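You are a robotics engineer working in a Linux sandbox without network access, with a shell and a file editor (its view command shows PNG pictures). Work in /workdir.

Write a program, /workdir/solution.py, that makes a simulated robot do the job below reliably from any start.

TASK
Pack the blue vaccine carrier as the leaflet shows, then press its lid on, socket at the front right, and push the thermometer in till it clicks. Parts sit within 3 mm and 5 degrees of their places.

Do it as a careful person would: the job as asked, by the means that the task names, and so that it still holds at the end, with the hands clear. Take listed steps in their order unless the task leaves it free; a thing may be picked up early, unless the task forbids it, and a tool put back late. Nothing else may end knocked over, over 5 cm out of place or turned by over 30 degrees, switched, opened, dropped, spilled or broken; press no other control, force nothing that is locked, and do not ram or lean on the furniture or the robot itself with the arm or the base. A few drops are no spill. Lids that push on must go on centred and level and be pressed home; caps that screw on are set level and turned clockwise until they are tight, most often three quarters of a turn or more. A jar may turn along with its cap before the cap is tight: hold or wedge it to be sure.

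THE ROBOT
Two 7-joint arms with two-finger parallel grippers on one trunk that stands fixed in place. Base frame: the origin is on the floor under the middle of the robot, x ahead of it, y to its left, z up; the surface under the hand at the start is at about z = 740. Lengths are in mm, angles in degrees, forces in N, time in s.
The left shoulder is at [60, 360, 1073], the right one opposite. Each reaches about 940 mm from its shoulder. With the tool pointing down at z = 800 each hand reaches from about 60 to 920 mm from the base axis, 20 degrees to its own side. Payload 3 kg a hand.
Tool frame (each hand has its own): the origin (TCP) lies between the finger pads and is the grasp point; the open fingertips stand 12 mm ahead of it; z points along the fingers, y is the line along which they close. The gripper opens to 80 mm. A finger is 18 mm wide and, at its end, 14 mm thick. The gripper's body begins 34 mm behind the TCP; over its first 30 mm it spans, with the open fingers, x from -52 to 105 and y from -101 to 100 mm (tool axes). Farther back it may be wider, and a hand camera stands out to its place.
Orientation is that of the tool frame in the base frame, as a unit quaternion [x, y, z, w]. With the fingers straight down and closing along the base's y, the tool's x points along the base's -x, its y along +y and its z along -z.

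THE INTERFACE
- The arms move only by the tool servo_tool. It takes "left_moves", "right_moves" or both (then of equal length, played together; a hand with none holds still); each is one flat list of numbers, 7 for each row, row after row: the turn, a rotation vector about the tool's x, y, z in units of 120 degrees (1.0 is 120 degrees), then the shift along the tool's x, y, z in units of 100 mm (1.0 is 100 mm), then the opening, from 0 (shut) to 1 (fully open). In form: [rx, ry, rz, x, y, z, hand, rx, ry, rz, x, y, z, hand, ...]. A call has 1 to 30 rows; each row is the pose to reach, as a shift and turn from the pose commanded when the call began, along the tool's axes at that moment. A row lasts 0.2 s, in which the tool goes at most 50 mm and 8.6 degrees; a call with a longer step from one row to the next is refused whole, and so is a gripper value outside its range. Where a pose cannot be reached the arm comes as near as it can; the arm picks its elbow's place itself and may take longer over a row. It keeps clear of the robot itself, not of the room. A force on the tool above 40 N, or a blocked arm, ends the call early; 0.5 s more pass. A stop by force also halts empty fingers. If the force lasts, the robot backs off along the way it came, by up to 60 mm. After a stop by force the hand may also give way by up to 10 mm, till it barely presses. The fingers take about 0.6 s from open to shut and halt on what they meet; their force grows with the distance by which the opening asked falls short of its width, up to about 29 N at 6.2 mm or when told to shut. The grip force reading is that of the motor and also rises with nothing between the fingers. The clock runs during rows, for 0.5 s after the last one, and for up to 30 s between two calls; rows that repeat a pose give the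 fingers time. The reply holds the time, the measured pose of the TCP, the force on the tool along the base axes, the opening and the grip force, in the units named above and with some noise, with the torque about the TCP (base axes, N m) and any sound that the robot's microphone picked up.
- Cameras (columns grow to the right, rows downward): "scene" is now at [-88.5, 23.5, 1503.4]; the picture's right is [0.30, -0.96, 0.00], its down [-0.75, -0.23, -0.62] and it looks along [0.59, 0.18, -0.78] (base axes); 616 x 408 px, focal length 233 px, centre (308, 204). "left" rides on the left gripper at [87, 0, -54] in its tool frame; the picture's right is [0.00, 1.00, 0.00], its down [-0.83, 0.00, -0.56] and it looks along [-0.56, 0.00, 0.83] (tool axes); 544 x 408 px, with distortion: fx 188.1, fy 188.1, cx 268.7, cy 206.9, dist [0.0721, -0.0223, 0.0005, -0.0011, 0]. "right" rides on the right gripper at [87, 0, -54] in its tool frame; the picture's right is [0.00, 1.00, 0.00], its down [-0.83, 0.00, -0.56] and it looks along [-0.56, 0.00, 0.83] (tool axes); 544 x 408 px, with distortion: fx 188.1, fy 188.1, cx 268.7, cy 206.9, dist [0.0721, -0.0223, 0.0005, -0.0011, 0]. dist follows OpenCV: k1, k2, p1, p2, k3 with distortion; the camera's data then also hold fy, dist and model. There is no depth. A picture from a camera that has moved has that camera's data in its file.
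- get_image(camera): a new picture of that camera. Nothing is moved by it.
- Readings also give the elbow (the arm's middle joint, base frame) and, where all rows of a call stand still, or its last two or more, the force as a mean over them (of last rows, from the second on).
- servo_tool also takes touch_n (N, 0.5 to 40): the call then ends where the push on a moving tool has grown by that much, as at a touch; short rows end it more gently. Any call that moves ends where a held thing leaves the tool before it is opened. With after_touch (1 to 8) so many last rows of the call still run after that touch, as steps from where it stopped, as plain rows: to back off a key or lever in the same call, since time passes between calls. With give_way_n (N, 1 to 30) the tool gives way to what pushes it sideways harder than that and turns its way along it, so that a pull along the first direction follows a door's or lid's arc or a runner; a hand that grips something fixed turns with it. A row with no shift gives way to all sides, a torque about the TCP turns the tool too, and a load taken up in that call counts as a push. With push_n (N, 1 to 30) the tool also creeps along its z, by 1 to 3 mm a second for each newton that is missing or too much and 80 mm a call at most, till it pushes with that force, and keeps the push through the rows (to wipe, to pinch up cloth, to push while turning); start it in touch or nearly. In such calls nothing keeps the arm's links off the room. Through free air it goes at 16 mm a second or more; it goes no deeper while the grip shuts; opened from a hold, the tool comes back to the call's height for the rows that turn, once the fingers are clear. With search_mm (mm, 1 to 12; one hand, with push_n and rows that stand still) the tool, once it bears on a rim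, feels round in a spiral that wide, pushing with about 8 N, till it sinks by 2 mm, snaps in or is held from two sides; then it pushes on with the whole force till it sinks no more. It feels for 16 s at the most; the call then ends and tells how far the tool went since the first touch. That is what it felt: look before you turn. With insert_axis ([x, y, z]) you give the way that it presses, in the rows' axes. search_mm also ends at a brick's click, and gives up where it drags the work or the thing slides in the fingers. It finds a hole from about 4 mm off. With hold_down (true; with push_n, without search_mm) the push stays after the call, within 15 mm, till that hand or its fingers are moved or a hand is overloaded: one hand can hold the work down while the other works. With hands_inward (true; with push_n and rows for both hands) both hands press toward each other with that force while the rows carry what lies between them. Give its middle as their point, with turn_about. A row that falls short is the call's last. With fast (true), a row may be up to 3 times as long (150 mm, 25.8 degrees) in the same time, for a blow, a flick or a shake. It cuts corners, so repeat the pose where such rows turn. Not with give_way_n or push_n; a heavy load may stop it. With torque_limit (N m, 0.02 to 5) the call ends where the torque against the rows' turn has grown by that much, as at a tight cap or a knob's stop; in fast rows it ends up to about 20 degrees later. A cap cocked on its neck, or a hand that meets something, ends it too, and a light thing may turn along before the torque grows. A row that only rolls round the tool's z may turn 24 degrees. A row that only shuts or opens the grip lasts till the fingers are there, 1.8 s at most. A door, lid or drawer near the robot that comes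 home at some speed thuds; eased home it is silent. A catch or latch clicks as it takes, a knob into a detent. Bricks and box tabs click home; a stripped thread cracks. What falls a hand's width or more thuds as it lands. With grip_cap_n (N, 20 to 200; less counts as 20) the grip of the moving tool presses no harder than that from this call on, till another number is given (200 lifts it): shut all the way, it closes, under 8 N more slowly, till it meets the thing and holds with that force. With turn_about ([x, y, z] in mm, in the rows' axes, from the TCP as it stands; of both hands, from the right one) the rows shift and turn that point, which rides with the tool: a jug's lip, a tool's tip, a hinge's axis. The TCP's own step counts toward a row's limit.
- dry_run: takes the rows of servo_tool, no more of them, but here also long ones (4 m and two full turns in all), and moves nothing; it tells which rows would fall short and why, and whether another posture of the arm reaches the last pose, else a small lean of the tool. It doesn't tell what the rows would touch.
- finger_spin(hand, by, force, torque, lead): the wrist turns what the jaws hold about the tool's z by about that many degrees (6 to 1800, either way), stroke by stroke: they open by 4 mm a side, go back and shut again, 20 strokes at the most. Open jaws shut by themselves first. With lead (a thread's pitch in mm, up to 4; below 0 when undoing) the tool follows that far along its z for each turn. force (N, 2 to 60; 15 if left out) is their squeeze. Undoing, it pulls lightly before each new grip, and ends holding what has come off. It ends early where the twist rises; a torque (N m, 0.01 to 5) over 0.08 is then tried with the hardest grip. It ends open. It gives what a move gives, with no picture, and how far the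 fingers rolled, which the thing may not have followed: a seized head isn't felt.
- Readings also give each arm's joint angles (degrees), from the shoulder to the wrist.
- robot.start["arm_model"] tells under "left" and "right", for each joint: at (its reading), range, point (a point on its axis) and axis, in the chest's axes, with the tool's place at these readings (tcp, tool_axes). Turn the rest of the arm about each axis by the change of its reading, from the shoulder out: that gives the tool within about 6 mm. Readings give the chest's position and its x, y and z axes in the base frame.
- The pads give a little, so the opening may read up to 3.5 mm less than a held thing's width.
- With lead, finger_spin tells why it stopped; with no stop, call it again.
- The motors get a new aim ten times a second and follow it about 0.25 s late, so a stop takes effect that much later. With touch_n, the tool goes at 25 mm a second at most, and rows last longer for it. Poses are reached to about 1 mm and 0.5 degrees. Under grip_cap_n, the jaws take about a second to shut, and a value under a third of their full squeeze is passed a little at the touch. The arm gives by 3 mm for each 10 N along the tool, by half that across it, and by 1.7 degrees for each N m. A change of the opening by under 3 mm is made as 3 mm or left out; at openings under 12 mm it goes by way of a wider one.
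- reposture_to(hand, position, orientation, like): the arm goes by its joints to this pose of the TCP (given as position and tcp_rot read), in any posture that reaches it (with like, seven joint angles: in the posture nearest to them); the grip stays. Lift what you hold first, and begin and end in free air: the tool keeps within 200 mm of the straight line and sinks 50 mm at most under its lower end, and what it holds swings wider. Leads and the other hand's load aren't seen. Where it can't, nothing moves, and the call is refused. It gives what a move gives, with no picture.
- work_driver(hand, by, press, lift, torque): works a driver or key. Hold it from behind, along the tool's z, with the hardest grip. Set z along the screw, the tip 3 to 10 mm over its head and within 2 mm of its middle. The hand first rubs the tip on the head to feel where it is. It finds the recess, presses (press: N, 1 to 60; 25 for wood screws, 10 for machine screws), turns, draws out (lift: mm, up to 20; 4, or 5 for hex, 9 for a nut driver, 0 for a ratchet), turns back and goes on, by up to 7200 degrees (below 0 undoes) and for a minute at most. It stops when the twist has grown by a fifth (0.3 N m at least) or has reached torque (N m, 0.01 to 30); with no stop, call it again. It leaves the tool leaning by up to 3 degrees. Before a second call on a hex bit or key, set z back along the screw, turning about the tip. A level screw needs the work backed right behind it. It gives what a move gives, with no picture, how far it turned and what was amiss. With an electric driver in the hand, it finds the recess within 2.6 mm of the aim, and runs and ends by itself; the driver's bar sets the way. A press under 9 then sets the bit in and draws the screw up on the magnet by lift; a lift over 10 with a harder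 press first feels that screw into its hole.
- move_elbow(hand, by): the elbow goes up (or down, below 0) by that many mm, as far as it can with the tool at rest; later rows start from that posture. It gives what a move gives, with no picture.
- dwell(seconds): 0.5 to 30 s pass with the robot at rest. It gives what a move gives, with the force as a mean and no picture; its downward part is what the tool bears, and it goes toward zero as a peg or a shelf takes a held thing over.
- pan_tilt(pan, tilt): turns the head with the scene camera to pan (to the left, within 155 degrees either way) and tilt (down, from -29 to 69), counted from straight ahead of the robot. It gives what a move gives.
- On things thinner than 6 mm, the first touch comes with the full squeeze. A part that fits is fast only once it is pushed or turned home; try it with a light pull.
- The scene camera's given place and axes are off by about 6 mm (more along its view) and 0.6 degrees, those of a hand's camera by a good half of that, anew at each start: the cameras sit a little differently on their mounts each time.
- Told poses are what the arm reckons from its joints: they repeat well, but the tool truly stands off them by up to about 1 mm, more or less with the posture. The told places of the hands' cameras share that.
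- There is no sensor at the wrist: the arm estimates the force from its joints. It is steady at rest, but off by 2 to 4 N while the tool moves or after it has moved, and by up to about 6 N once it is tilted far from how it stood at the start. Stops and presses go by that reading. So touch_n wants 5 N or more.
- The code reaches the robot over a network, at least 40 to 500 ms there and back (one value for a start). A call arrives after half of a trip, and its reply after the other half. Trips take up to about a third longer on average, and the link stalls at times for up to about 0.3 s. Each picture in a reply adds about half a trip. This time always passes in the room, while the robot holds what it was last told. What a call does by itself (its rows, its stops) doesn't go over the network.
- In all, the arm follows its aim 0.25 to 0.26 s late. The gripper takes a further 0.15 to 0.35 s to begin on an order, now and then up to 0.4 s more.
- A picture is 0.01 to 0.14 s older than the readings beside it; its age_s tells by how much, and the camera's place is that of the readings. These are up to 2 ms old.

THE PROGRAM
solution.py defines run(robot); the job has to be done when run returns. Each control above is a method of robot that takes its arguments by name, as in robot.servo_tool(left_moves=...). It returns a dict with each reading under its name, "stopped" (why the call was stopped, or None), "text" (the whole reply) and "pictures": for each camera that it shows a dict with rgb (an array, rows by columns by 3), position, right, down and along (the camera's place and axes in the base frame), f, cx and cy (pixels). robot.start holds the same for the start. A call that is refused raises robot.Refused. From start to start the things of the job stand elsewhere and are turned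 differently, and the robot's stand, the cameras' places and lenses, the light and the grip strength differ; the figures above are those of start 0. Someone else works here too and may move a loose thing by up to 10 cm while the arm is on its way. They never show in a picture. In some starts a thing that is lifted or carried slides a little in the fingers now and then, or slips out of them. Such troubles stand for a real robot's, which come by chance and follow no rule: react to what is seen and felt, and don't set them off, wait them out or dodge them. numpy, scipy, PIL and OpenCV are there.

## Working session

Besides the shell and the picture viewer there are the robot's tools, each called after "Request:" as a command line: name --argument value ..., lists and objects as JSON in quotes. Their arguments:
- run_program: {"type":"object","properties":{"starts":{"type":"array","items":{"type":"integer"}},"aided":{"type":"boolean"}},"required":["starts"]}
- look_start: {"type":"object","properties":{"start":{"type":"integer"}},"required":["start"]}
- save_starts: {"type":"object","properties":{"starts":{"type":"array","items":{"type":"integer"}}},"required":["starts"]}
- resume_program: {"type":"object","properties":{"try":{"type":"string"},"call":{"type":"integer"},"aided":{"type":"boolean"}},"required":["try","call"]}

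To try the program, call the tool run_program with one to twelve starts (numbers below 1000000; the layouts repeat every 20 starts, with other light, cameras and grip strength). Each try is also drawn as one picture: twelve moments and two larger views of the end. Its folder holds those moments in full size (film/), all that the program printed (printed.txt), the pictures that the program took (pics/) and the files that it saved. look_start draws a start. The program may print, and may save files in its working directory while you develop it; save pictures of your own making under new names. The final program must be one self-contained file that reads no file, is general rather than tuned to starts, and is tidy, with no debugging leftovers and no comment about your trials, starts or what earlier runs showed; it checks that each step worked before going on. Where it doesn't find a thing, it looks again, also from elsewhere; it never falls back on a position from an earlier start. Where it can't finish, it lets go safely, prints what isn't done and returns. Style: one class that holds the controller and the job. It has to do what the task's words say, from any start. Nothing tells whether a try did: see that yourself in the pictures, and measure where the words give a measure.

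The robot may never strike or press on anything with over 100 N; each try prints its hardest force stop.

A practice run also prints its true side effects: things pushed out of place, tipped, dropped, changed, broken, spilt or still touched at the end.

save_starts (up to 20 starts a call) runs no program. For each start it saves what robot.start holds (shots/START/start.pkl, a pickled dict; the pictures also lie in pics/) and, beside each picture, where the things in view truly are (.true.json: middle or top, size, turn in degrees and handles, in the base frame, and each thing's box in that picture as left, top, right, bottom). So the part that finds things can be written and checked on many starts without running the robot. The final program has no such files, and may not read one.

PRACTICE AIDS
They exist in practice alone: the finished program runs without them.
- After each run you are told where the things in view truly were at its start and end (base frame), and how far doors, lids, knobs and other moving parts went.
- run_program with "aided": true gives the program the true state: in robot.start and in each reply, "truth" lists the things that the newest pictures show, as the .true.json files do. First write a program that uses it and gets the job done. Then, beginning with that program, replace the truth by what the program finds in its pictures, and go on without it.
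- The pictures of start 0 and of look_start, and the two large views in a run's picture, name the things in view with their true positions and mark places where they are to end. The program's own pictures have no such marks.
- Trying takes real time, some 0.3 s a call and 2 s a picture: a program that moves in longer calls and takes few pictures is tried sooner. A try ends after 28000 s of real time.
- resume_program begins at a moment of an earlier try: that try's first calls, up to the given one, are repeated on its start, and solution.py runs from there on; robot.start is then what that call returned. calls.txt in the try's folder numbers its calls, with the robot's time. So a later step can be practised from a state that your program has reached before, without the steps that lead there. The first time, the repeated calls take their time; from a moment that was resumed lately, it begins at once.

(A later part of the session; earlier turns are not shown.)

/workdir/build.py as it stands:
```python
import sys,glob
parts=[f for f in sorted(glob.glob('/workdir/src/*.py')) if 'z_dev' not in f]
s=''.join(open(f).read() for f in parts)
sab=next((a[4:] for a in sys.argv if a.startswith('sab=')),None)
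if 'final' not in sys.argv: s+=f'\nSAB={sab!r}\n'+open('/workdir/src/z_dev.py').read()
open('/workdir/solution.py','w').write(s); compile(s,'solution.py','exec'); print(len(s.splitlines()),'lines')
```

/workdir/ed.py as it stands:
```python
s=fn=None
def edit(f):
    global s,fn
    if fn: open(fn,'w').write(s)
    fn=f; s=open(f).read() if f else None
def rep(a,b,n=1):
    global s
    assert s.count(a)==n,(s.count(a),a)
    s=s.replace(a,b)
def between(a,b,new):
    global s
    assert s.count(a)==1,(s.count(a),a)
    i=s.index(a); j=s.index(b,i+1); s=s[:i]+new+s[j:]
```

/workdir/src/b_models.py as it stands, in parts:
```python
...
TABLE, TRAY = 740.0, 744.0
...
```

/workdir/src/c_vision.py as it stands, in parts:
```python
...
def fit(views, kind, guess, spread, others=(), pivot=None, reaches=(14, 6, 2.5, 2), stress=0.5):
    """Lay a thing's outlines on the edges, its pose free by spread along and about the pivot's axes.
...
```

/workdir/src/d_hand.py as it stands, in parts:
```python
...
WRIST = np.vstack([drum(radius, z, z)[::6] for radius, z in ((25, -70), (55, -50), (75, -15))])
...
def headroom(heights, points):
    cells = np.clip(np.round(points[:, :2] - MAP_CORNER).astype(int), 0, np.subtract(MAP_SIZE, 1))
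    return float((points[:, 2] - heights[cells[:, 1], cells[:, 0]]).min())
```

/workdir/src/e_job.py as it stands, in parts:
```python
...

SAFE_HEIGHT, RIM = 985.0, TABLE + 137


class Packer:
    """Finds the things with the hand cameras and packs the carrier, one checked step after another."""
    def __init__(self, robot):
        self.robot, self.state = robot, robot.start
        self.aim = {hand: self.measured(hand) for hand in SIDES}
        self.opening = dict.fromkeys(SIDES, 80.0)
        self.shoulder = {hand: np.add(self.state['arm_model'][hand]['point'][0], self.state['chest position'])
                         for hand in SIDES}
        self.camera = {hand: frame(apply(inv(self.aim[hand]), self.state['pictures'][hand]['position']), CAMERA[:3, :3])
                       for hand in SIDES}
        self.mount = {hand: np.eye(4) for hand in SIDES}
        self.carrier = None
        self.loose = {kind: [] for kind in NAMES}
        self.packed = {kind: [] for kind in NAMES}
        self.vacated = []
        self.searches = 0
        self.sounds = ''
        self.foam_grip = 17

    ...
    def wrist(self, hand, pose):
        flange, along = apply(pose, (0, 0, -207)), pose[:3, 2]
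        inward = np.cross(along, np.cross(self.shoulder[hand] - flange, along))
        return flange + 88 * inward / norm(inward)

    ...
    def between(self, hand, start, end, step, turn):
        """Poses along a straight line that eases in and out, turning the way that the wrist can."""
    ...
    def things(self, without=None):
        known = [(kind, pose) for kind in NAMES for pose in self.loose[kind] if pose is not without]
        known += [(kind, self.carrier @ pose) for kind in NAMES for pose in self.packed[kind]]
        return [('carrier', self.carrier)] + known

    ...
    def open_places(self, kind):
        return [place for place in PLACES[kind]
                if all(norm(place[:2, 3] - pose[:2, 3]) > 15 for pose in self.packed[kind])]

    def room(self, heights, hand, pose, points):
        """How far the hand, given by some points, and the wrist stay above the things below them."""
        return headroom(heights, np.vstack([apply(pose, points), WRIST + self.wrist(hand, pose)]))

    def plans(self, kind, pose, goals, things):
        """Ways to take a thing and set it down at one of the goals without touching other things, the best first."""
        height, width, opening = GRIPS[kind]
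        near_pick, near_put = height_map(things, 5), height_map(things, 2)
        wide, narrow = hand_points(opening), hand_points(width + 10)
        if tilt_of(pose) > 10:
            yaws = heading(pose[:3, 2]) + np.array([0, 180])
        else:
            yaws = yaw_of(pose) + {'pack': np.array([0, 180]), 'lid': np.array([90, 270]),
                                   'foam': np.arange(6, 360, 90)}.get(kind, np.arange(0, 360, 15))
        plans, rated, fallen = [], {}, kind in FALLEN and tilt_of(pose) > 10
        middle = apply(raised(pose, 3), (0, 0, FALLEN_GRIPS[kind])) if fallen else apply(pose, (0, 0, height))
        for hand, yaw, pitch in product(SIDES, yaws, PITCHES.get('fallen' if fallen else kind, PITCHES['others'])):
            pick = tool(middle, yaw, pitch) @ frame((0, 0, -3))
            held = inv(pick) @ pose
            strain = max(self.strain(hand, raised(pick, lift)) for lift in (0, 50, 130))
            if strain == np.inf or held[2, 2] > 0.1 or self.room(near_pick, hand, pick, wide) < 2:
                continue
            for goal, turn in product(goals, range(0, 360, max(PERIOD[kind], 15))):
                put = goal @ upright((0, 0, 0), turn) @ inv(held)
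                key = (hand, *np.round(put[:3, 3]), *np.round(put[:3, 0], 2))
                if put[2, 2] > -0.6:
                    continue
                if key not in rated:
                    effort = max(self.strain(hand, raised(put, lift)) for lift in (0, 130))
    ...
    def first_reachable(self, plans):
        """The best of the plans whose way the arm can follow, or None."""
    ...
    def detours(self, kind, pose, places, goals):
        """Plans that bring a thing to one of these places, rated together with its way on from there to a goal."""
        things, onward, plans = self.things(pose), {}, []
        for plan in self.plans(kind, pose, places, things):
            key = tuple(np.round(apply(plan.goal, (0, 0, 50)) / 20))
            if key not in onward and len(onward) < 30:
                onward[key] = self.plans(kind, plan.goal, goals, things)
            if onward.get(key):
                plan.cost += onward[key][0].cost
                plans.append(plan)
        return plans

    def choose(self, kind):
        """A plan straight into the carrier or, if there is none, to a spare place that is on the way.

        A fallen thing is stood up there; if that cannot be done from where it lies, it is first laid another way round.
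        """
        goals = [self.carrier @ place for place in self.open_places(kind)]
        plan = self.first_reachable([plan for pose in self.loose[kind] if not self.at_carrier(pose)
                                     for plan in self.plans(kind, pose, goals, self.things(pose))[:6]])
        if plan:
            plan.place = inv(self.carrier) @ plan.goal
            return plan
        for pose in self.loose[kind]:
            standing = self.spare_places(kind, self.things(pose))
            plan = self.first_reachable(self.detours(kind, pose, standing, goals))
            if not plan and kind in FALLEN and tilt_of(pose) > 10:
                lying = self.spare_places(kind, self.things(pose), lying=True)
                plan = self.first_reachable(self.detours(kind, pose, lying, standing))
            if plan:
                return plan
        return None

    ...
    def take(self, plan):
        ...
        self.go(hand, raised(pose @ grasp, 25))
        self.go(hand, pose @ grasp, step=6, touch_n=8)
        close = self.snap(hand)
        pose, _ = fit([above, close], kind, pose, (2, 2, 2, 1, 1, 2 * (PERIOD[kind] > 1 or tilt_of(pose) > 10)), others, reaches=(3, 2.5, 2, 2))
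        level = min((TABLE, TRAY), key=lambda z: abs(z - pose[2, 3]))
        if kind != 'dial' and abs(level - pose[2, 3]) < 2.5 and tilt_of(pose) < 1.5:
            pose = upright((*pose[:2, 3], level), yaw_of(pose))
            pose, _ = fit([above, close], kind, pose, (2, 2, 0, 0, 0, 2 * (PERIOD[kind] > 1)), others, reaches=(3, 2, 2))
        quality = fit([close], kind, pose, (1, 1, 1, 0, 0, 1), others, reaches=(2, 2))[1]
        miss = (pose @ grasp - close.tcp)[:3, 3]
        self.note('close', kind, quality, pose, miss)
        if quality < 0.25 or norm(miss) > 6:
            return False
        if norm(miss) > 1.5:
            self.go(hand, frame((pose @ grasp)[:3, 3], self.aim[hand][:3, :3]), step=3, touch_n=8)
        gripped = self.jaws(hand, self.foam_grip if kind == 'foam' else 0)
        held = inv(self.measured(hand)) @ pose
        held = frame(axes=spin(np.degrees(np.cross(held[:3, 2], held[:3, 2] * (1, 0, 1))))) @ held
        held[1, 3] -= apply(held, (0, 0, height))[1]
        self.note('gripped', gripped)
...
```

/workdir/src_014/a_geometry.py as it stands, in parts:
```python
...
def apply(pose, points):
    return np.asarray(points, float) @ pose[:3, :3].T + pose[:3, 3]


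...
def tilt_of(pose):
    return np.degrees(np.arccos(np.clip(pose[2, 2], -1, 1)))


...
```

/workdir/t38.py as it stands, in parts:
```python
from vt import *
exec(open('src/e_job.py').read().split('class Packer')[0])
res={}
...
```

```bash
cd /workdir && python3 - <<'E'
from ed import *
edit('src/e_job.py')
rep("held[2, 2] > 0.1","held[2, 2] > 0.27")
rep("if quality < 0.25 or norm(miss) > 6:","if quality < 0.2 or norm(miss) > 6:")
edit(None)
E
python3 t44.py pack | tail -1; python3 build.py sab=pack
```

```text
[56, 80]
1263 lines
```

Request:
run_program --starts '[42,41,50,43]' --aided true

```text
start 42: the program ran to its end; ended at 1088 s after 443 calls; force stops 0; side effects: none; picture: runs/017_start42/film.png
truly, at the start (base frame, mm): insulated carrier middle [588.0, 132.0, 808.0], turned -89.0 degrees; ice pack middle [412.0, 539.0, 787.0], turned -77.0 degrees; ice pack middle [413.0, 387.0, 787.0], turned -94.0 degrees; ice pack middle [503.0, 333.0, 787.0], turned -4.0 degrees; ice pack middle [631.0, 325.0, 787.0], turned -4.0 degrees; vial rack middle [463.0, -55.0, 785.0], turned -90.0 degrees; vaccine vial middle [515.0, -190.0, 771.0], turned -149.0 degrees; vaccine vial middle [587.0, -223.0, 771.0], turned 46.0 degrees; vaccine vial middle [451.0, -189.0, 771.0], turned -7.0 degrees; vaccine vial middle [417.0, -139.0, 771.0], turned 179.0 degrees; foam pad middle [634.0, -78.0, 760.0], turned 89.0 degrees; carrier lid middle [586.0, 477.0, 776.0], turned -94.0 degrees; dial thermometer middle [643.0, -245.0, 760.0], turned -90.0 degrees; ice pack tray middle [538.0, 444.0, 746.0], turned -94.0 degrees; vial tray middle [558.0, -140.0, 750.0], turned -90.0 degrees
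truly, at the end (base frame, mm): insulated carrier middle [588.0, 132.0, 808.0], turned -89.0 degrees; ice pack middle [653.0, 133.0, 803.0], turned -89.0 degrees; ice pack middle [413.0, 548.0, 764.0], turned -166.0 degrees; ice pack middle [587.0, 197.0, 803.0], turned 1.0 degrees; ice pack middle [589.0, 66.0, 803.0], turned -179.0 degrees; vial rack middle [463.0, -55.0, 785.0], turned -90.0 degrees; vaccine vial middle [515.0, -190.0, 771.0], turned -149.0 degrees; vaccine vial middle [587.0, -223.0, 771.0], turned 46.0 degrees; vaccine vial middle [451.0, -189.0, 771.0], turned -7.0 degrees; vaccine vial middle [417.0, -139.0, 771.0], turned 179.0 degrees; foam pad middle [634.0, -78.0, 760.0], turned 89.0 degrees; carrier lid middle [585.0, 479.0, 776.0], turned -93.0 degrees; dial thermometer middle [643.0, -245.0, 760.0], turned -90.0 degrees; ice pack tray middle [538.0, 444.0, 746.0], turned -94.0 degrees
Stopped, as the ice pack is not to be found or does not go in. Not in place: 1 x ice pack, 1 x vial rack, 4 x vial, 1 x foam pad, 1 x lid, 1 x thermometer.
clock 1087.5 pictures 105 cpu 494

start 41: the program ran to its end; ended at 947 s after 257 calls; force stops 0; side effects: none; picture: runs/017_start41/film.png
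truly, at the start (base frame, mm): insulated carrier middle [509.0, 146.0, 808.0], turned -92.0 degrees; ice pack middle [334.0, 521.0, 787.0], turned -95.0 degrees; ice pack middle [322.0, 381.0, 787.0], turned -95.0 degrees; ice pack middle [411.0, 326.0, 787.0], turned -5.0 degrees; ice pack middle [539.0, 315.0, 787.0], turned -5.0 degrees; vial rack middle [363.0, -55.0, 785.0], turned -90.0 degrees; vaccine vial middle [328.0, -170.0, 771.0], turned -166.0 degrees; vaccine vial middle [479.0, -239.0, 771.0], turned 62.0 degrees; vaccine vial middle [340.0, -225.0, 771.0], turned 58.0 degrees; vaccine vial middle [602.0, -237.0, 771.0], turned -54.0 degrees; foam pad middle [520.0, -90.0, 760.0], turned -90.0 degrees; carrier lid middle [497.0, 468.0, 776.0], turned -95.0 degrees; dial thermometer middle [543.0, -245.0, 760.0], turned -90.0 degrees; ice pack tray middle [449.0, 436.0, 746.0], turned -95.0 degrees; vial tray middle [458.0, -140.0, 750.0], turned -90.0 degrees; vaccine carrier leaflet middle [829.0, 253.0, 873.0], turned -71.0 degrees
truly, at the end (base frame, mm): insulated carrier middle [509.0, 146.0, 808.0], turned -92.0 degrees; ice pack middle [336.0, 529.0, 762.0], turned 176.0 degrees; ice pack middle [341.0, 382.0, 757.0], turned -95.0 degrees; ice pack middle [508.0, 81.0, 803.0], turned -2.0 degrees; ice pack middle [512.0, 212.0, 803.0], turned -2.0 degrees; vial rack middle [363.0, -55.0, 785.0], turned -90.0 degrees; vaccine vial middle [328.0, -170.0, 771.0], turned -166.0 degrees; vaccine vial middle [479.0, -239.0, 771.0], turned 62.0 degrees; vaccine vial middle [340.0, -225.0, 771.0], turned 58.0 degrees; vaccine vial middle [602.0, -237.0, 771.0], turned -54.0 degrees; foam pad middle [520.0, -90.0, 760.0], turned -90.0 degrees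; carrier lid middle [499.0, 468.0, 776.0], turned -94.0 degrees; dial thermometer middle [543.0, -245.0, 760.0], turned -90.0 degrees; ice pack tray middle [449.0, 436.0, 746.0], turned -95.0 degrees
Stopped, as the ice pack is not to be found or does not go in. Not in place: 2 x ice pack, 1 x vial rack, 4 x vial, 1 x foam pad, 1 x lid, 1 x thermometer.
clock 947.0 pictures 76 cpu 604

start 50: the program ran to its end; ended at 675 s after 277 calls; force stops 0; side effects: none; picture: runs/017_start50/film.png
truly, at the start (base frame, mm): insulated carrier middle [601.0, 161.0, 808.0], turned -90.0 degrees; ice pack middle [449.0, 510.0, 787.0], turned -88.0 degrees; ice pack middle [455.0, 370.0, 787.0], turned -88.0 degrees; ice pack middle [551.0, 326.0, 787.0], turned 2.0 degrees; ice pack middle [679.0, 331.0, 787.0], turned 2.0 degrees; vial rack middle [457.0, -54.0, 785.0], turned -84.0 degrees; vaccine vial middle [451.0, -256.0, 771.0], turned -149.0 degrees; vaccine vial middle [554.0, -227.0, 771.0], turned -89.0 degrees; vaccine vial middle [597.0, -219.0, 771.0], turned -4.0 degrees; vaccine vial middle [455.0, -163.0, 771.0], turned 123.0 degrees; foam pad middle [625.0, -108.0, 760.0], turned 8.0 degrees; carrier lid middle [618.0, 478.0, 776.0], turned -88.0 degrees; dial thermometer middle [656.0, -224.0, 760.0], turned -84.0 degrees; vial tray middle [561.0, -129.0, 750.0], turned -84.0 degrees; ice pack tray middle [574.0, 440.0, 746.0], turned -88.0 degrees
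truly, at the end (base frame, mm): insulated carrier middle [601.0, 161.0, 808.0], turned -90.0 degrees; ice pack middle [665.0, 161.0, 803.0], turned -90.0 degrees; ice pack middle [601.0, 226.0, 803.0], turned -179.0 degrees; ice pack middle [535.0, 161.0, 803.0], turned 90.0 degrees; ice pack middle [600.0, 95.0, 803.0], turned 0.0 degrees; vial rack middle [457.0, -54.0, 785.0], turned -84.0 degrees; vaccine vial middle [451.0, -256.0, 771.0], turned -149.0 degrees; vaccine vial middle [554.0, -227.0, 771.0], turned -89.0 degrees; vaccine vial middle [597.0, -219.0, 771.0], turned -4.0 degrees; vaccine vial middle [455.0, -163.0, 771.0], turned 123.0 degrees; foam pad middle [625.0, -108.0, 760.0], turned 8.0 degrees; carrier lid middle [618.0, 480.0, 776.0], turned -88.0 degrees; dial thermometer middle [656.0, -224.0, 760.0], turned -84.0 degrees; ice pack tray middle [574.0, 440.0, 746.0], turned -88.0 degrees
Stopped, as the test is over. Not in place: 1 x vial rack, 4 x vial, 1 x foam pad, 1 x lid, 1 x thermometer.
clock 675.4 pictures 70 cpu 253

start 43: the program ran to its end; ended at 911 s after 307 calls; force stops 0; side effects: none; picture: runs/017_start43/film.png
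truly, at the start (base frame, mm): insulated carrier middle [691.0, 187.0, 808.0], turned -87.0 degrees; ice pack middle [498.0, 590.0, 787.0], turned -92.0 degrees; ice pack middle [493.0, 450.0, 787.0], turned -92.0 degrees; ice pack middle [585.0, 399.0, 787.0], turned -2.0 degrees; ice pack middle [713.0, 394.0, 787.0], turned -2.0 degrees; vial rack middle [513.0, -5.0, 785.0], turned -90.0 degrees; vaccine vial middle [745.0, -174.0, 771.0], turned 180.0 degrees; vaccine vial middle [597.0, -181.0, 771.0], turned -86.0 degrees; vaccine vial middle [473.0, -75.0, 771.0], turned 2.0 degrees; vaccine vial middle [477.0, -216.0, 771.0], turned 110.0 degrees; foam pad middle [670.0, -40.0, 760.0], turned -90.0 degrees; carrier lid middle [663.0, 545.0, 776.0], turned -92.0 degrees; dial thermometer middle [693.0, -195.0, 760.0], turned -90.0 degrees; ice pack tray middle [617.0, 510.0, 746.0], turned -92.0 degrees; vial tray middle [608.0, -90.0, 750.0], turned -90.0 degrees
truly, at the end (base frame, mm): insulated carrier middle [691.0, 187.0, 808.0], turned -87.0 degrees; ice pack middle [492.0, 609.0, 763.0], turned -178.0 degrees; ice pack middle [687.0, 253.0, 803.0], turned 2.0 degrees; ice pack middle [756.0, 190.0, 803.0], turned 93.0 degrees; vial rack middle [513.0, -5.0, 785.0], turned -90.0 degrees; vaccine vial middle [745.0, -174.0, 771.0], turned 180.0 degrees; vaccine vial middle [597.0, -181.0, 771.0], turned -86.0 degrees; vaccine vial middle [473.0, -75.0, 771.0], turned 2.0 degrees; vaccine vial middle [477.0, -216.0, 771.0], turned 110.0 degrees; foam pad middle [670.0, -40.0, 760.0], turned -90.0 degrees; carrier lid middle [663.0, 545.0, 776.0], turned -92.0 degrees; dial thermometer middle [693.0, -195.0, 760.0], turned -90.0 degrees; ice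 pack tray middle [617.0, 510.0, 746.0], turned -92.0 degrees
Stopped, as the ice pack is not to be found or does not go in. Not in place: 1 x ice pack, 1 x vial rack, 4 x vial, 1 x foam pad, 1 x lid, 1 x thermometer.
clock 910.8 pictures 89 cpu 526
```

```bash
cd /workdir && python3 build.py; for s in 42 41 43; do echo == $s; grep -vE "settle|follow|check pack 0\.0|there|calib|search" runs/017_start$s/log.txt | cut -c1-150 | grep -A14 -E "TIPPED -?1" | head -60; done
```

```text
1263 lines
== 42
[83] p15 TIPPED -1
[83] p15 let go False TIPPED: the held thing left the tool
[140] p19 plan pack left 0.32 0.5 True [412.7 539.6 744.3]
[147] p20 above pack 0.62 err[0.5 0.1 0.2] yaw -0.3 tilt 0/0
[150] p21 close pack 0.36 err[ 0.8 -0.1  0. ] yaw 0.1 tilt 0/0 [-0.1  0.5  0.4]
[153] p21 gripped 19.6
[162] p22 held pack 0.46 err[ 0.1  0.2 -0.3] yaw -0.3 tilt 1/0 [ 0.6  0.2 -0.2] [-0.1  0.5  0.2]
[177] p22 lowered 0.67 None
[177] p22 let go True None
[182] p23 check pack 0.61 err[ 0.2  0.3 -0.6] yaw -0.8 tilt 0/0 [-0.1  0.9 -0.1] [ 0.1  0.  -0.2]
[182] p23 plan pack left 0.94 0.5 True [503.2 332.8 743.9]
[189] p24 above pack 0.79 err[ 0.4  0.2 -0.1] yaw -0.1 tilt 0/0
[192] p25 close pack 0.53 err[0.3 0.1 0. ] yaw 0.0 tilt 0/0 [ 0.  -0.5  0.2]
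[194] p25 gripped 19.6
[201] p26 held pack 0.47 err[ 0.1  0.2 -0.3] yaw -0.5 tilt 1/0 [-0.2  0.3 -0. ] [-0.2  0.1  0.1]
--
[238] p29 TIPPED -1
[238] p29 let go False TIPPED: the held thing left the tool
[257] p33 not reachable left pick [636.8 373.5 794. ] [-0.1 -0.7 -0.7] ['left hand would fall short: row 3, 4, 5 (row 3: joint 2, 7 at its end (1 is a
[257] p33 not reachable left pick [636.8 373.3 794.2] [-0.1 -0.6 -0.8] ['left hand would fall short: row 3, 4, 5 (row 3: joint 2, 7 at its end (1 is a
[257] p33 plan pack left 6.16 0 False [436.6 385.3 756.8]
[295] p34 above pack 0.71 err[-0.4  0.2 -1.2] yaw 0.4 tilt 81/80
[299] p35 close pack 0.42 err[-0.2 -0.  -0.8] yaw 0.0 tilt 81/80 [ 0.  -0.5  0.9]
[301] p35 gripped 19.2
[310] p36 held pack 0.61 err[-0.5 -0.4 -1. ] yaw 0.0 tilt 90/90 [-0.1 -0.2 -0.8] [ 0.2 -0.4  0.2]
[323] p36 lowered 7.91 stopped in row 13 (left hand): the force on the tool changed
[323] p36 let go True stopped in row 13 (left hand): the force on the tool changed
[343] p40 plan pack left 7.66 6.14 True [629.2 296.4 754.2]
[382] p41 above pack 0.65 err[-0.2  0.6 -0.4] yaw -1.8 tilt 65/66
[386] p42 close pack 0.53 err[0.3 0.1 0.8] yaw -0.6 tilt 66/66 [-0.2 -0.2  0.4]
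[388] p42 gripped 19.2
== 41
[91] p15 TIPPED -1
[91] p15 let go False TIPPED: the held thing left the tool
[147] p19 plan pack left 0.94 0.5 True [410.6 325.5 743.3]
[151] p20 above pack 0.72 err[-0.7 -0.5 -0.5] yaw -0.1 tilt 0/0
[155] p21 close pack 0.6 err[-0.8 -0.2  0. ] yaw -0.0 tilt 0/0 [-0.1  0.2  1.2]
[158] p21 gripped 19.6
[166] p22 held pack 0.42 err[-0.9  0.5 -0.2] yaw -0.7 tilt 1/0 [ 0.1 -0.9 -0.5] [0.5 0.3 0. ]
[176] p22 lowered 0.6 None
[176] p22 let go True None
[182] p23 check pack 0.45 err[-0.7  0.8 -0.7] yaw -0.1 tilt 0/0 [-0.4 -0.  -0.2] [ 0.   0.  -0.3]
[182] p23 plan pack left 0.94 0.5 True [538.3 314.6 743.4]
[186] p24 above pack 0.64 err[-1.2 -0.  -0.4] yaw 0.1 tilt 0/0
[191] p25 close pack 0.48 err[-1.2 -0.1  0. ] yaw 0.2 tilt 0/0 [-0.2  0.3  0.5]
[193] p25 gripped 19.6
[200] p26 held pack 0.5 err[-0.8  0.3  0.2] yaw -0.1 tilt 1/0 [ 0.4 -0.9 -0.4] [0.5 0.2 0.5]
--
[240] p29 TIPPED 1
[240] p29 let go False TIPPED: the held thing left the tool
[261] p33 plan pack left 6.03 0 False [359.  518.2 757.9]
[299] p34 above pack 0.7 err[-0.6 -0.9 -0.8] yaw 0.1 tilt 82/81
[303] p35 close pack 0.31 err[ 0.  -0.9 -1.1] yaw 0.1 tilt 81/81 [ 0.4 -0.3  0.1]
[306] p35 gripped 19.4
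[315] p36 held pack 0.62 err[-0.5 -0.3 -0. ] yaw 0.5 tilt 91/89 [ 0.8 -0.6 -1.7] [ 0.4 -0.8  0.3]
[330] p36 lowered 4.03 stopped in row 15 (left hand): the force on the tool changed
[330] p36 let go True stopped in row 15 (left hand): the force on the tool changed
[352] p40 plan pack left 4.95 0 False [331.9 486.7 761.6]
   [391] EVENT None stopped in row 4 (left hand): the arm was blocked; the commanded pose is now the measured one [340.0, 557.9, 980.1]
[391] p40 not taken stopped in row 4 (left hand): the arm was blocked; the comma
[414] p44 plan pack left 4.85 0 False [332.1 486.7 760.4]
   [454] EVENT None stopped in row 4 (left hand): the arm was blocked; the commanded pose is now the measured one [340.2, 558.5, 981.3]
[454] p44 not taken stopped in row 4 (left hand): the arm was blocked; the comma
== 43
[77] p15 TIPPED -1
[77] p15 let go False TIPPED: the held thing left the tool
[130] p19 plan pack left 0.2 0.5 True [498.  591.4 743.6]
[136] p20 above pack 0.75 err[ 0.1  0.3 -0.3] yaw -0.5 tilt 0/0
[140] p21 close pack 0.43 err[0.  0.2 0. ] yaw -0.5 tilt 0/0 [-0.8  0.1  0.8]
[142] p21 gripped 19.6
[151] p22 held pack 0.51 err[-0.   0.4  0.6] yaw -0.0 tilt 0/0 [-0.1 -0.2 -0.2] [ 0.1  0.4 -0. ]
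[165] p22 lowered 0.51 None
[165] p22 let go True None
[170] p23 check pack 0.64 err[-0.2  0.5 -0.8] yaw -0.5 tilt 0/0 [ 0.6  0.2 -0.2] [ 0.1 -0.2 -0. ]
[170] p23 plan pack left 0.93 0.5 True [584.1 398.8 744. ]
[176] p24 above pack 0.8 err[-0.1 -0.2  0. ] yaw -0.5 tilt 0/0
[180] p25 close pack 0.58 err[ 0.  -0.3  0. ] yaw -0.5 tilt 0/0 [ 0.1 -0.2  0.2]
[182] p25 gripped 19.6
[188] p26 held pack 0.59 err[ 0.  -0.  -0.6] yaw 0.0 tilt 1/0 [-0.4  0.5  0.2] [-0.3  0.1 -0.6]
--
[222] p29 TIPPED 1
[222] p29 let go False TIPPED: the held thing left the tool
[240] p33 plan pack left 5.55 0 False [516.6 449.7 757.3]
[277] p34 above pack 0.71 err[-0.4  0.2 -0.9] yaw -0.5 tilt 81/80
[281] p35 close pack 0.36 err[ 0.2  0.1 -1.5] yaw -0.4 tilt 81/80 [ 0.4 -0.3 -0.9]
[283] p35 gripped 19.2
[292] p36 held pack 0.56 err[-0.4 -0.1  0.5] yaw -0.1 tilt 89/85 [-0.2 -0.6  1.7] [-0.   1.5  0.5]
[293] p37 held pack 0.58 err[ 0.2  0.1 -0.7] yaw -0.1 tilt 87/87 [0.3 0.8 3.6] [-0.   2.9 -0.5]
[294] p38 held pack 0.55 err[-0.6 -0.1 -0.8] yaw 0.7 tilt 90/89 [ 0.3 -0.3  0.2] [0.6 0.3 0.1]
[307] p38 lowered 3.8 stopped in row 15 (left hand): the force on the tool changed
[307] p38 let go True stopped in row 15 (left hand): the force on the tool changed
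[328] p42 plan pack left 8.59 0 False [713.5 424.8 761.6]
[362] p43 above pack 0.63 err[ 0.9 -0.5  1.4] yaw 0.9 tilt 86/81
[366] p44 close pack 0.13 err[ 0.9 -0.5  1.5] yaw -0.2 tilt 85/81 [ 0.2  0.2 -0.5]
[366] p44 not taken None
```

```bash
cd /workdir && grep -vE "settle|follow|check pack 0\.0|there|calib|search" runs/017_start42/log.txt | cut -c1-170 | sed -n '/^\[388\]/,$p' | head -40; echo;  grep -vE "settle|follow|check pack 0\.0|there|calib|search" runs/017_start43/log.txt | cut -c1-170 | sed -n '/^\[366\]/,$p' | head -50; python3 show.py 017_start43 43 44 45 46
```

```text
[388] p42 gripped 19.2
[402] p43 held pack 0.59 err[-0.2  1.3  0.1] yaw -0.2 tilt 1/0 [ 0.1  0.1 -0.1] [-0.4 -0.1 -1. ]
[414] p43 lowered 0.53 None
[414] p43 let go True None
[419] p44 check pack 0.44 err[-0.6  1.1 -0.7] yaw -1.4 tilt 0/0 [-0.3 -0.3 -0.1] [ 0.   0.  -0.8]
[419] p44 not reachable left pick [402.1 588.5 773.9] [ 0.2 -0.7 -0.6] ['left hand would fall short: row 4, 5, 6 (row 4: joint 2, 7 at its end (1 is at the shoulder); sho
[419] p44 not reachable left pick [402.1 588.3 774.1] [ 0.2 -0.7 -0.7] ['left hand would fall short: row 4, 5, 6 (row 4: joint 2, 7 at its end (1 is at the shoulder); sho
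[419] p44 not reachable left pick [402.2 588.1 774.3] [ 0.1 -0.6 -0.8] ['left hand would fall short: row 4, 5, 6 (row 4: joint 2, 7 at its end (1 is at the shoulder); sho
[419] p44 not reachable left pick [402.2 587.9 774.4] [ 0.1 -0.6 -0.8] ['left hand would fall short: row 3, 4, 5 (row 3: joint 2, 7 at its end (1 is at the shoulder); sho
[419] p44 plan pack left 5.99 0 False [421.1 505.7 761.2]
[427] p45 above pack 0.68 err[-0.1  2.3  2. ] yaw 6.1 tilt 85/88
[430] p46 close pack 0.49 err[0.  1.2 0.3] yaw 6.2 tilt 87/88 [-0.1 -0.5 -3.5]
[434] p46 gripped 19.2
[440] p47 held pack 0.4 err[ 0.1  0.1 -1.1] yaw 0.5 tilt 89/91 [-1.3 -1.7  2.2] [0.3 0.2 1.3]
[441] p48 held pack 0.44 err[-0.4 -0.4 -1.9] yaw -0.3 tilt 90/91 [-0.5 -0.2  0.5] [-0.   0.1  0.3]
[454] p48 lowered 7.21 stopped in row 14 (left hand): the force on the tool changed
[454] p48 let go True stopped in row 14 (left hand): the force on the tool changed
[474] p52 not reachable left pick [401.5 588.5 774.4] [ 0.2 -0.7 -0.6] ['left hand would fall short: row 3, 4, 5 (row 3: joint 5, 6 at its end (1 is at the shoulder); sho
[474] p52 not reachable left pick [401.6 588.3 774.5] [ 0.2 -0.7 -0.7] ['left hand would fall short: row 3, 4, 5 (row 3: joint 5, 6 at its end (1 is at the shoulder); sho
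[474] p52 not reachable left pick [401.6 588.1 774.7] [ 0.1 -0.6 -0.8] ['left hand would fall short: row 3, 4, 5 (row 3: joint 5, 6 at its end (1 is at the shoulder); sho
[474] p52 not reachable left pick [401.7 587.9 774.9] [ 0.1 -0.6 -0.8] ['left hand would fall short: row 3, 4, 5 (row 3: joint 2, 7 at its end (1 is at the shoulder); sho
[474] p52 plan pack left 6.02 0 False [421.3 505.8 762.1]
[510] p53 above pack 0.68 err[-0.4  3.   2.2] yaw 5.8 tilt 85/88
[514] p54 close pack 0.36 err[-0.1  2.   0.7] yaw 5.8 tilt 86/88 [ 0.5 -0.3 -2.3]
[517] p54 gripped 19.2
[524] p55 held pack 0.42 err[ 0.1  0.8 -1. ] yaw -0.3 tilt 90/92 [-1.7 -0.7  2.1] [-0.1  0.2  0.5]
[525] p56 held pack 0.48 err[-0.7  0.4 -1.6] yaw -0.3 tilt 90/92 [-0.6 -0.2  0.7] [-0.3  0.2  0.3]
[538] p56 lowered 8.04 stopped in row 12 (left hand): the force on the tool changed
[538] p56 let go True stopped in row 12 (left hand): the force on the tool changed
[558] p60 not reachable left pick [402.8 589.3 772.1] [ 0.2 -0.7 -0.6] ['left hand would fall short: row 3, 4, 5 (row 3: joint 5, 6 at its end (1 is at the shoulder); sho
[558] p60 not reachable left pick [402.9 589.2 772.3] [ 0.2 -0.7 -0.7] ['left hand would fall short: row 3, 4, 5 (row 3: joint 5, 6 at its end (1 is at the shoulder); sho
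[558] p60 not reachable left pick [402.9 589.  772.5] [ 0.1 -0.6 -0.8] ['left hand would fall short: row 3, 4, 5 (row 3: joint 5, 6 at its end (1 is at the shoulder); sho
[558] p60 not reachable left pick [403.  588.8 772.6] [ 0.1 -0.6 -0.8] ['left hand would fall short: row 3, 4, 5 (row 3: joint 2, 7 at its end (1 is at the shoulder); sho
[558] p60 plan pack left 5.93 0 False [421.8 506.4 760.9]
[594] p61 above pack 0.66 err[0.1 1.9 0.8] yaw 5.7 tilt 86/88
[597] p62 close pack 0.45 err[ 0.   1.  -0.4] yaw 6.0 tilt 87/88 [ 0.5 -0.2 -2.3]
[601] p62 gripped 19.2
[607] p63 held pack 0.49 err[-0.2  0.2 -0.8] yaw -0.4 tilt 89/91 [-0.6 -1.1  1.5] [0.  0.3 0.9]
[620] p63 lowered 8.03 stopped in row 12 (left hand): the force on the tool changed
[620] p63 let go True stopped in row 12 (left hand): the force on the tool changed

[366] p44 close pack 0.13 err[ 0.9 -0.5  1.5] yaw -0.2 tilt 85/81 [ 0.2  0.2 -0.5]
[366] p44 not taken None
[386] p48 not reachable left pick [500.8 641.6 769.3] [-0.  -0.8 -0.6] ['left hand would fall short: row 3, 4, 5 (row 3: joint 2, 7 at its end (1 is at the shoulder); sho
[386] p48 not reachable left pick [500.8 641.5 769.5] [-0.  -0.7 -0.7] ['left hand would fall short: row 3, 4, 5 (row 3: joint 2, 7 at its end (1 is at the shoulder); sho
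[386] p48 not reachable left pick [500.8 641.3 769.7] [-0.  -0.6 -0.8] ['left hand would fall short: row 3, 4, 5 (row 3: joint 5, 6 at its end (1 is at the shoulder); sho
[386] p48 not reachable left pick [500.7 639.3 770.4] [ 0. -0. -1.] ['left hand would fall short: row 4, 5, 6 (row 4: joint 7 at its end (1 is at the shoulder); short by 
[386] p48 plan pack left 5.34 0 False [496.6 556.5 762.3]
[422] p49 above pack 0.71 err[0.7 1.4 1.2] yaw 6.5 tilt 89/90
[426] p50 close pack 0.44 err[ 0.6  0.4 -0.2] yaw 6.1 tilt 89/90 [ 0.  -1.  -0.5]
[427] p50 gripped 19.2
   [430] EVENT None stopped in row 11 (left hand): the held thing left the tool; the commanded pose is now the measured one [500.9, 640.1, 870.8]
[430] p50 let go False stopped in row 11 (left hand): the held thing left the tool;
[449] p54 plan pack left 8.39 0 False [713.5 424.6 759.4]
[484] p55 above pack 0.62 err[ 1.1 -0.2  0.8] yaw -0.3 tilt 83/81
[487] p56 close pack 0.26 err[ 1.2 -0.   0.6] yaw -0.7 tilt 82/81 [-0.5  0.5  0.1]
[489] p56 gripped 19.2
[497] p57 held pack 0.57 err[-0.5 -0.5 -0.1] yaw -0.7 tilt 88/89 [ 0.6 -1.   1.8] [-0.3 -1.6 -0.9]
[498] p58 held pack 0.57 err[-0.3  0.2 -0.6] yaw -0.3 tilt 90/91 [0.  0.  0.1] [-0.1 -0.2  0. ]
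[510] p58 lowered 9.31 stopped in row 12 (left hand): the force on the tool changed
[510] p58 let go True stopped in row 12 (left hand): the force on the tool changed
[532] p62 plan pack left 6.6 0 False [519.  475.5 761.3]
[567] p63 above pack 0.69 err[ 0.1 -0.1  0.8] yaw -3.3 tilt 86/86
[570] p64 close pack 0.64 err[ 0.3 -0.5  0.2] yaw -3.4 tilt 86/86 [-0.2  0.2 -0.7]
[572] p64 gripped 19.6
[586] p65 held pack 0.57 err[-0.5  1.   0.4] yaw 1.6 tilt 1/1 [ 0.4  0.4 -0.6] [ 0.   0.6 -0.1]
[596] p65 lowered 2.74 None
[596] p65 let go True None
[615] p69 plan pack left 0.36 0.93 True [610.  577.1 777.9]
[651] p70 above pack 0.77 err[ 0. -0. -0.] yaw -0.6 tilt 0/0
[655] p71 close pack 0.56 err[-0.3 -0.1  0.7] yaw -0.7 tilt 0/0 [-0.1  0.3  0.9]
[656] p71 gripped 19.6
[664] p72 held pack 0.46 err[-0.1  0.3 -0.4] yaw 0.1 tilt 0/0 [-1.   0.8  0.4] [-0.5  0.1 -0.8]
[678] p72 lowered 0.56 None
[678] p72 let go True None
[684] p73 check pack 0.74 err[ 0.2 -0.  -0.5] yaw -0.5 tilt 0/0 [ 0.3 -0.4 -0.1] [-0.  0.  0.]
[684] p73 plan pack left 4.82 0 False [493.6 567.9 760.9]
   [689] EVENT None stopped in row 21 (left hand): the arm was blocked (hand on something outside); the commanded pose is now the measured one [503.8, 623.2, 987.4]
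[689] p73 not taken stopped in row 21 (left hand): the arm was blocked (hand on 
[709] p77 plan pack left 4.96 0 False [493.3 566.9 762. ]
   [745] EVENT None stopped in row 28 (left hand): the arm was blocked; the commanded pose is now the measured one [493.2, 630.8, 984.7]
[745] p77 not taken stopped in row 28 (left hand): the arm was blocked; the comm
[764] p81 plan pack left 4.98 0 False [493.5 566.6 762.9]
   [801] EVENT None stopped in row 28 (left hand): the arm was blocked (hand on something outside); the commanded pose is now the measured one [495.0, 628.0, 985.7]
[801] p81 not taken stopped in row 28 (left hand): the arm was blocked (hand on 
[820] p85 plan pack left 4.92 0 False [493.6 566.4 762.7]
   [856] EVENT None stopped in row 28 (left hand): the arm was blocked; the commanded pose is now the measured one [494.9, 628.9, 985.0]
[856] p85 not taken stopped in row 28 (left hand): the arm was blocked; the comm
```

View /workdir/pics/m.png

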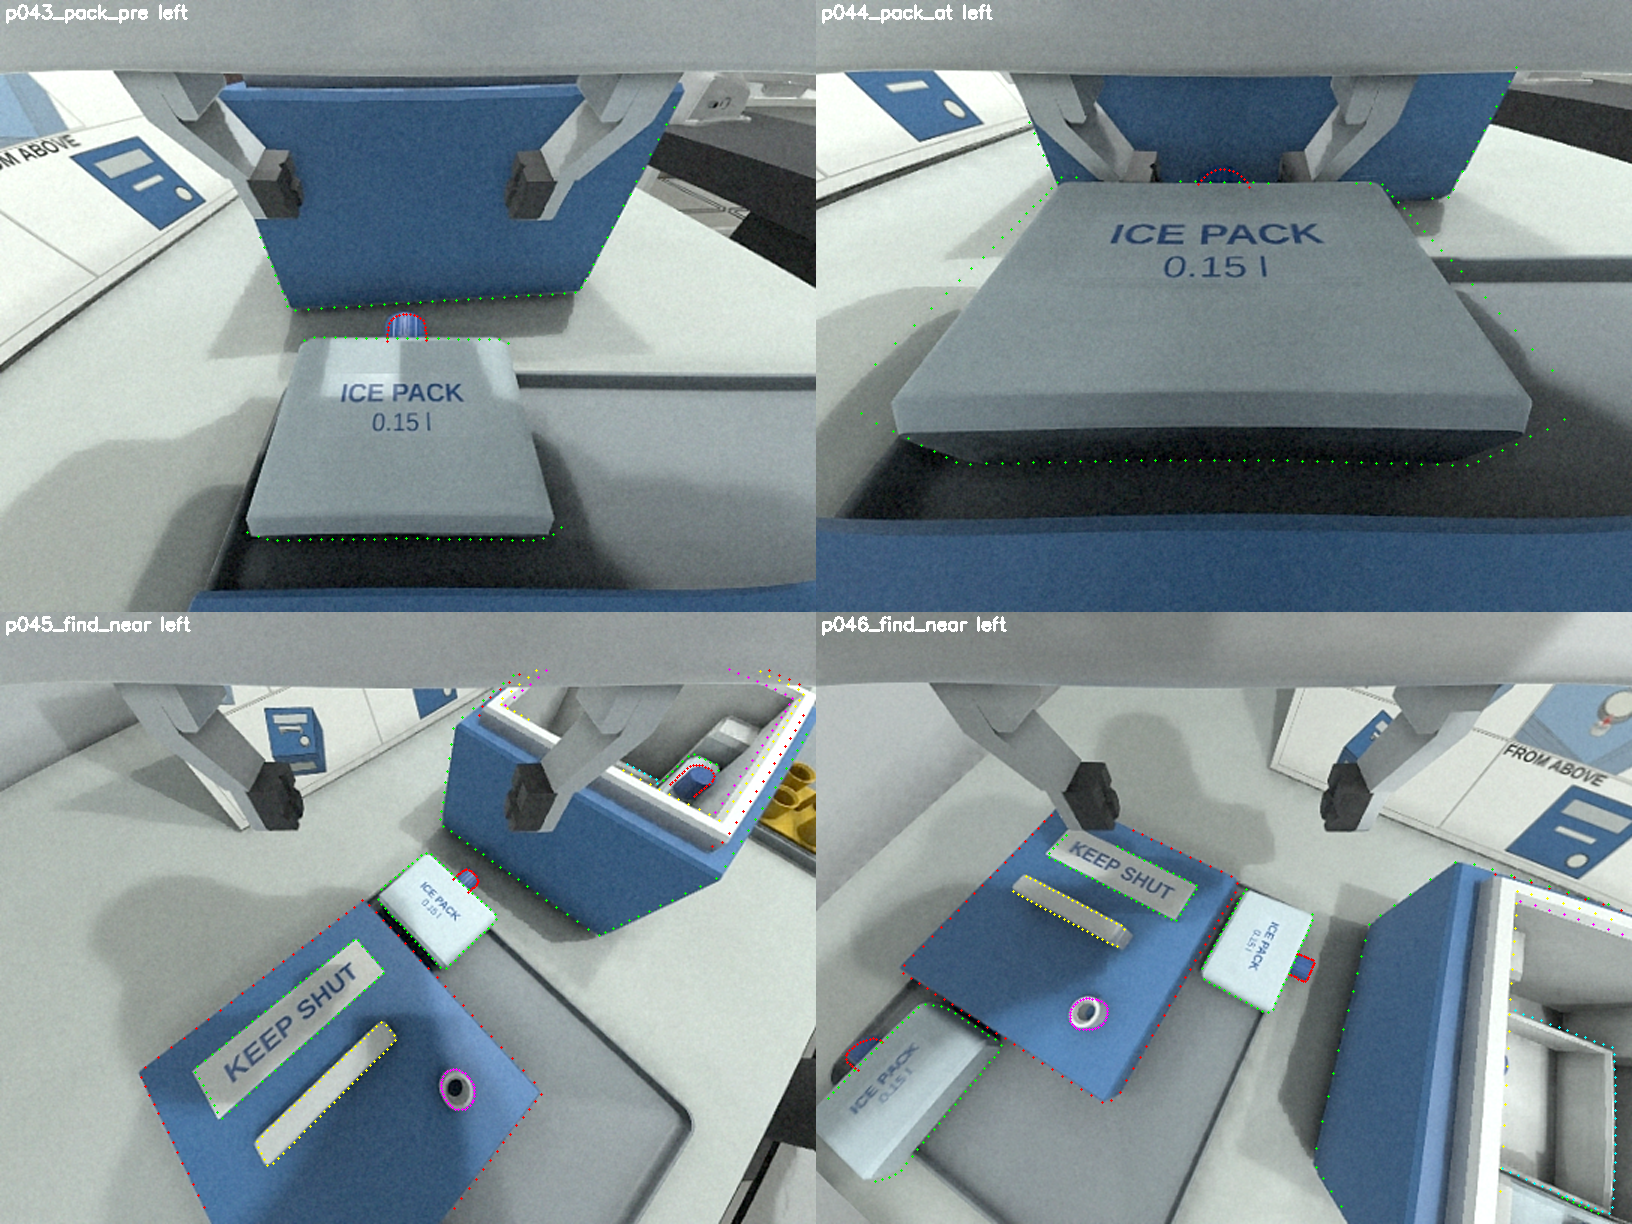

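```bash
cd /workdir && python3 - <<'E'
from ed import *
edit('src/e_job.py')
rep("""        self.vacated = []
""","""        self.vacated = []
        self.left_end = 0.0
""")
between("    def room(","    def plans(",'''    def room(self, heights, hand, pose, points):
        """How far the hand, given by some points, and the wrist stay above the things and short of the wall."""
        points = np.vstack([apply(pose, points), WRIST + self.wrist(hand, pose)])
        return headroom(heights, points) if points[:, 1].max() < self.left_end + LEEWAY else -np.inf

''')
rep("SAFE_HEIGHT, RIM = 985.0, TABLE + 137","""SAFE_HEIGHT, RIM = 985.0, TABLE + 137

# How far the hand may go past the leftmost thing; the wall is beyond.
LEEWAY = 160""")
rep("""        goals = [self.carrier @ place for place in self.open_places(kind)]
        plan = self.first""","""        self.left_end = max(self.left_end, *(pose[1, 3] for _, pose in self.things()))
        goals = [self.carrier @ place for place in self.open_places(kind)]
        plan = self.first""")
rep("""                onward[key] = self.plans(kind, plan.goal, goals, things)
            if onward.get(key):
                plan.cost += onward[key][0].cost""","""                onward[key] = self.first_reachable(self.plans(kind, plan.goal, goals, things)[:4])
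            if onward.get(key):
                plan.cost += onward[key].cost""")
rep("""        quality = fit([close], kind, pose, (1, 1, 1, 0, 0, 1), others, reaches=(2, 2))[1]
""","""        quality = fit([close], kind, pose, (1, 1, 1, 0, 0, 1), others, reaches=(2, 2), stress=0.5 * (tilt_of(pose) < 60))[1]
""")
edit(None)
E
python3 plan_test.py $(seq 0 19) ; python3 t44.py pack | tail -1; python3 build.py sab=pack
```

```text
0 pL0.9 pL0.9 pL1.3/t6/d3 pL3.1 rR0.8/d2 vR5.5 vR5.5 vR6.2 vR7.1 fR0.1 lL0.8 dR0.1
1 pL0.2 pL0.9 pL0.9 pL3.6/t18/d8 rR0.7/d2 vR5.4 vR5.4 vR6.2 vR8.3 fR0.1 lL0.8 dR0.0
2 pL0.2 pL0.3 pL0.9 pL0.9 rR0.8/d2 vR5.4 vR5.9 vR6.1 vR6.9 fR0.8 lL0.8 dR0.0
3 pL0.2 pL0.2 pL0.9 pL0.9 rL3.7/d2 vL8.4 vL8.4 vL9.9 vR10.7>relay vL10.7 fL3.1 lL0.8 dR0.9/t10
4 pL0.3 pL1.1 pL1.1 pL1.4/t6/d3 rR0.8/d2 vR5.4 vR5.5 vR6.1 vR6.8 fR0.2 lL0.9 dR0.0
5 pL0.2 pL0.2 pL0.9 pL0.9 rR0.7/d3 vR5.4 vR5.4 vR6.2 vR7.0 fR0.1 lL0.8 dR0.1
6 pL1.0 pL1.0 pL1.3/t6/d3 pL5.0/t12/d5 rR0.8/d3 vR5.4 vR5.4 vR6.2 vR6.9 fR0.1 lL0.8 dR0.1
7 pL0.2 pL0.2 pL0.9 pL0.9 rL3.7/d2 vR7.3 vL8.4 vL8.4 vL10.9 fR1.8/t15 lL0.8 dR0.0
8 pL0.9 pL0.9 pL2.4/t12/d5 pL5.0/t12/d5 rR1.0/d2 vR5.4 vR5.4 vR6.2 vR7.1 fR0.2 lL0.8 dR0.1
9 pL0.2 pL0.4 pL0.9 pL0.9 rL3.7/d2 vR7.7 vL8.4 vL8.5 vL11.1 fR2.2/t15 lL0.8 dR0.1
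10 pL0.2 pL0.2 pL0.9 pL0.9 rR0.9/d2 vR5.4 vR6.2 vR7.0 vR8.5>relay vL8.4 fR0.8/t8 lL0.8 dR0.1
11 pL0.3 pL1.1 pL3.9/t15/d7 pL5.2/t24/d11 rR0.6/d2 vR5.4 vR5.4 vR6.2 vR9.5 fR0.1 lL1.0 dR0.0
12 pL0.3 pL0.3 pL0.9 pL0.9 rR0.7/d2 vR5.4 vR5.5 vR6.2 vR7.1 fR0.1 lL0.8 dR0.0
13 pL0.2 pL0.9 pL0.9 pL2.3/t12/d5 rR0.7/d2 vR5.4 vR5.4 vR12.9 vL16.1/X281 fR0.0 lL0.8 dR0.0
14 pL1.1 pL1.1 pL1.4/t6/d3 pL7.9/t12/d5 rR1.1/d2 vR5.4 vR5.5 vR6.0 vR7.0 fR0.4 lL1.0 dR0.1
15 pL0.6 pL0.9 pL0.9 pL6.9/t18/d8 rR0.7/d2 vR5.5 vR5.6 vR6.2 vL16.1/X280 fR0.1 lL0.7 dR0.0
16 pL0.1 pL0.1 pL0.9 pL0.9 rR3.4/t8/d6 vR6.9 vL8.4 vL10.3 vR11.1>relay vL11.0 fR1.4/t15 lL0.8 dR0.1
17 pL0.3 pL0.5 pL1.0 pL1.0 rR1.5/d3 vR5.7 vR6.9 vR7.0 vL8.5 fR0.8/t8 lL0.9 dR0.0
18 pL0.2 pL0.9 pL1.0 pL4.6/t6/d3 rR0.8/d2/X398 vR5.5 vR6.2/X365 vR7.0/X384 vR8.0 fR0.2/X398 lL0.8 dR0.1/X370
19 pL1.0 pL2.4/t12/d5 pL6.5 pL10.1/t30/d15 rR0.7/d2 vR5.4 vR5.5 vR6.1 vR13.4 fR0.1 lL0.8 dR0.1
[51, 80]
1269 lines
```

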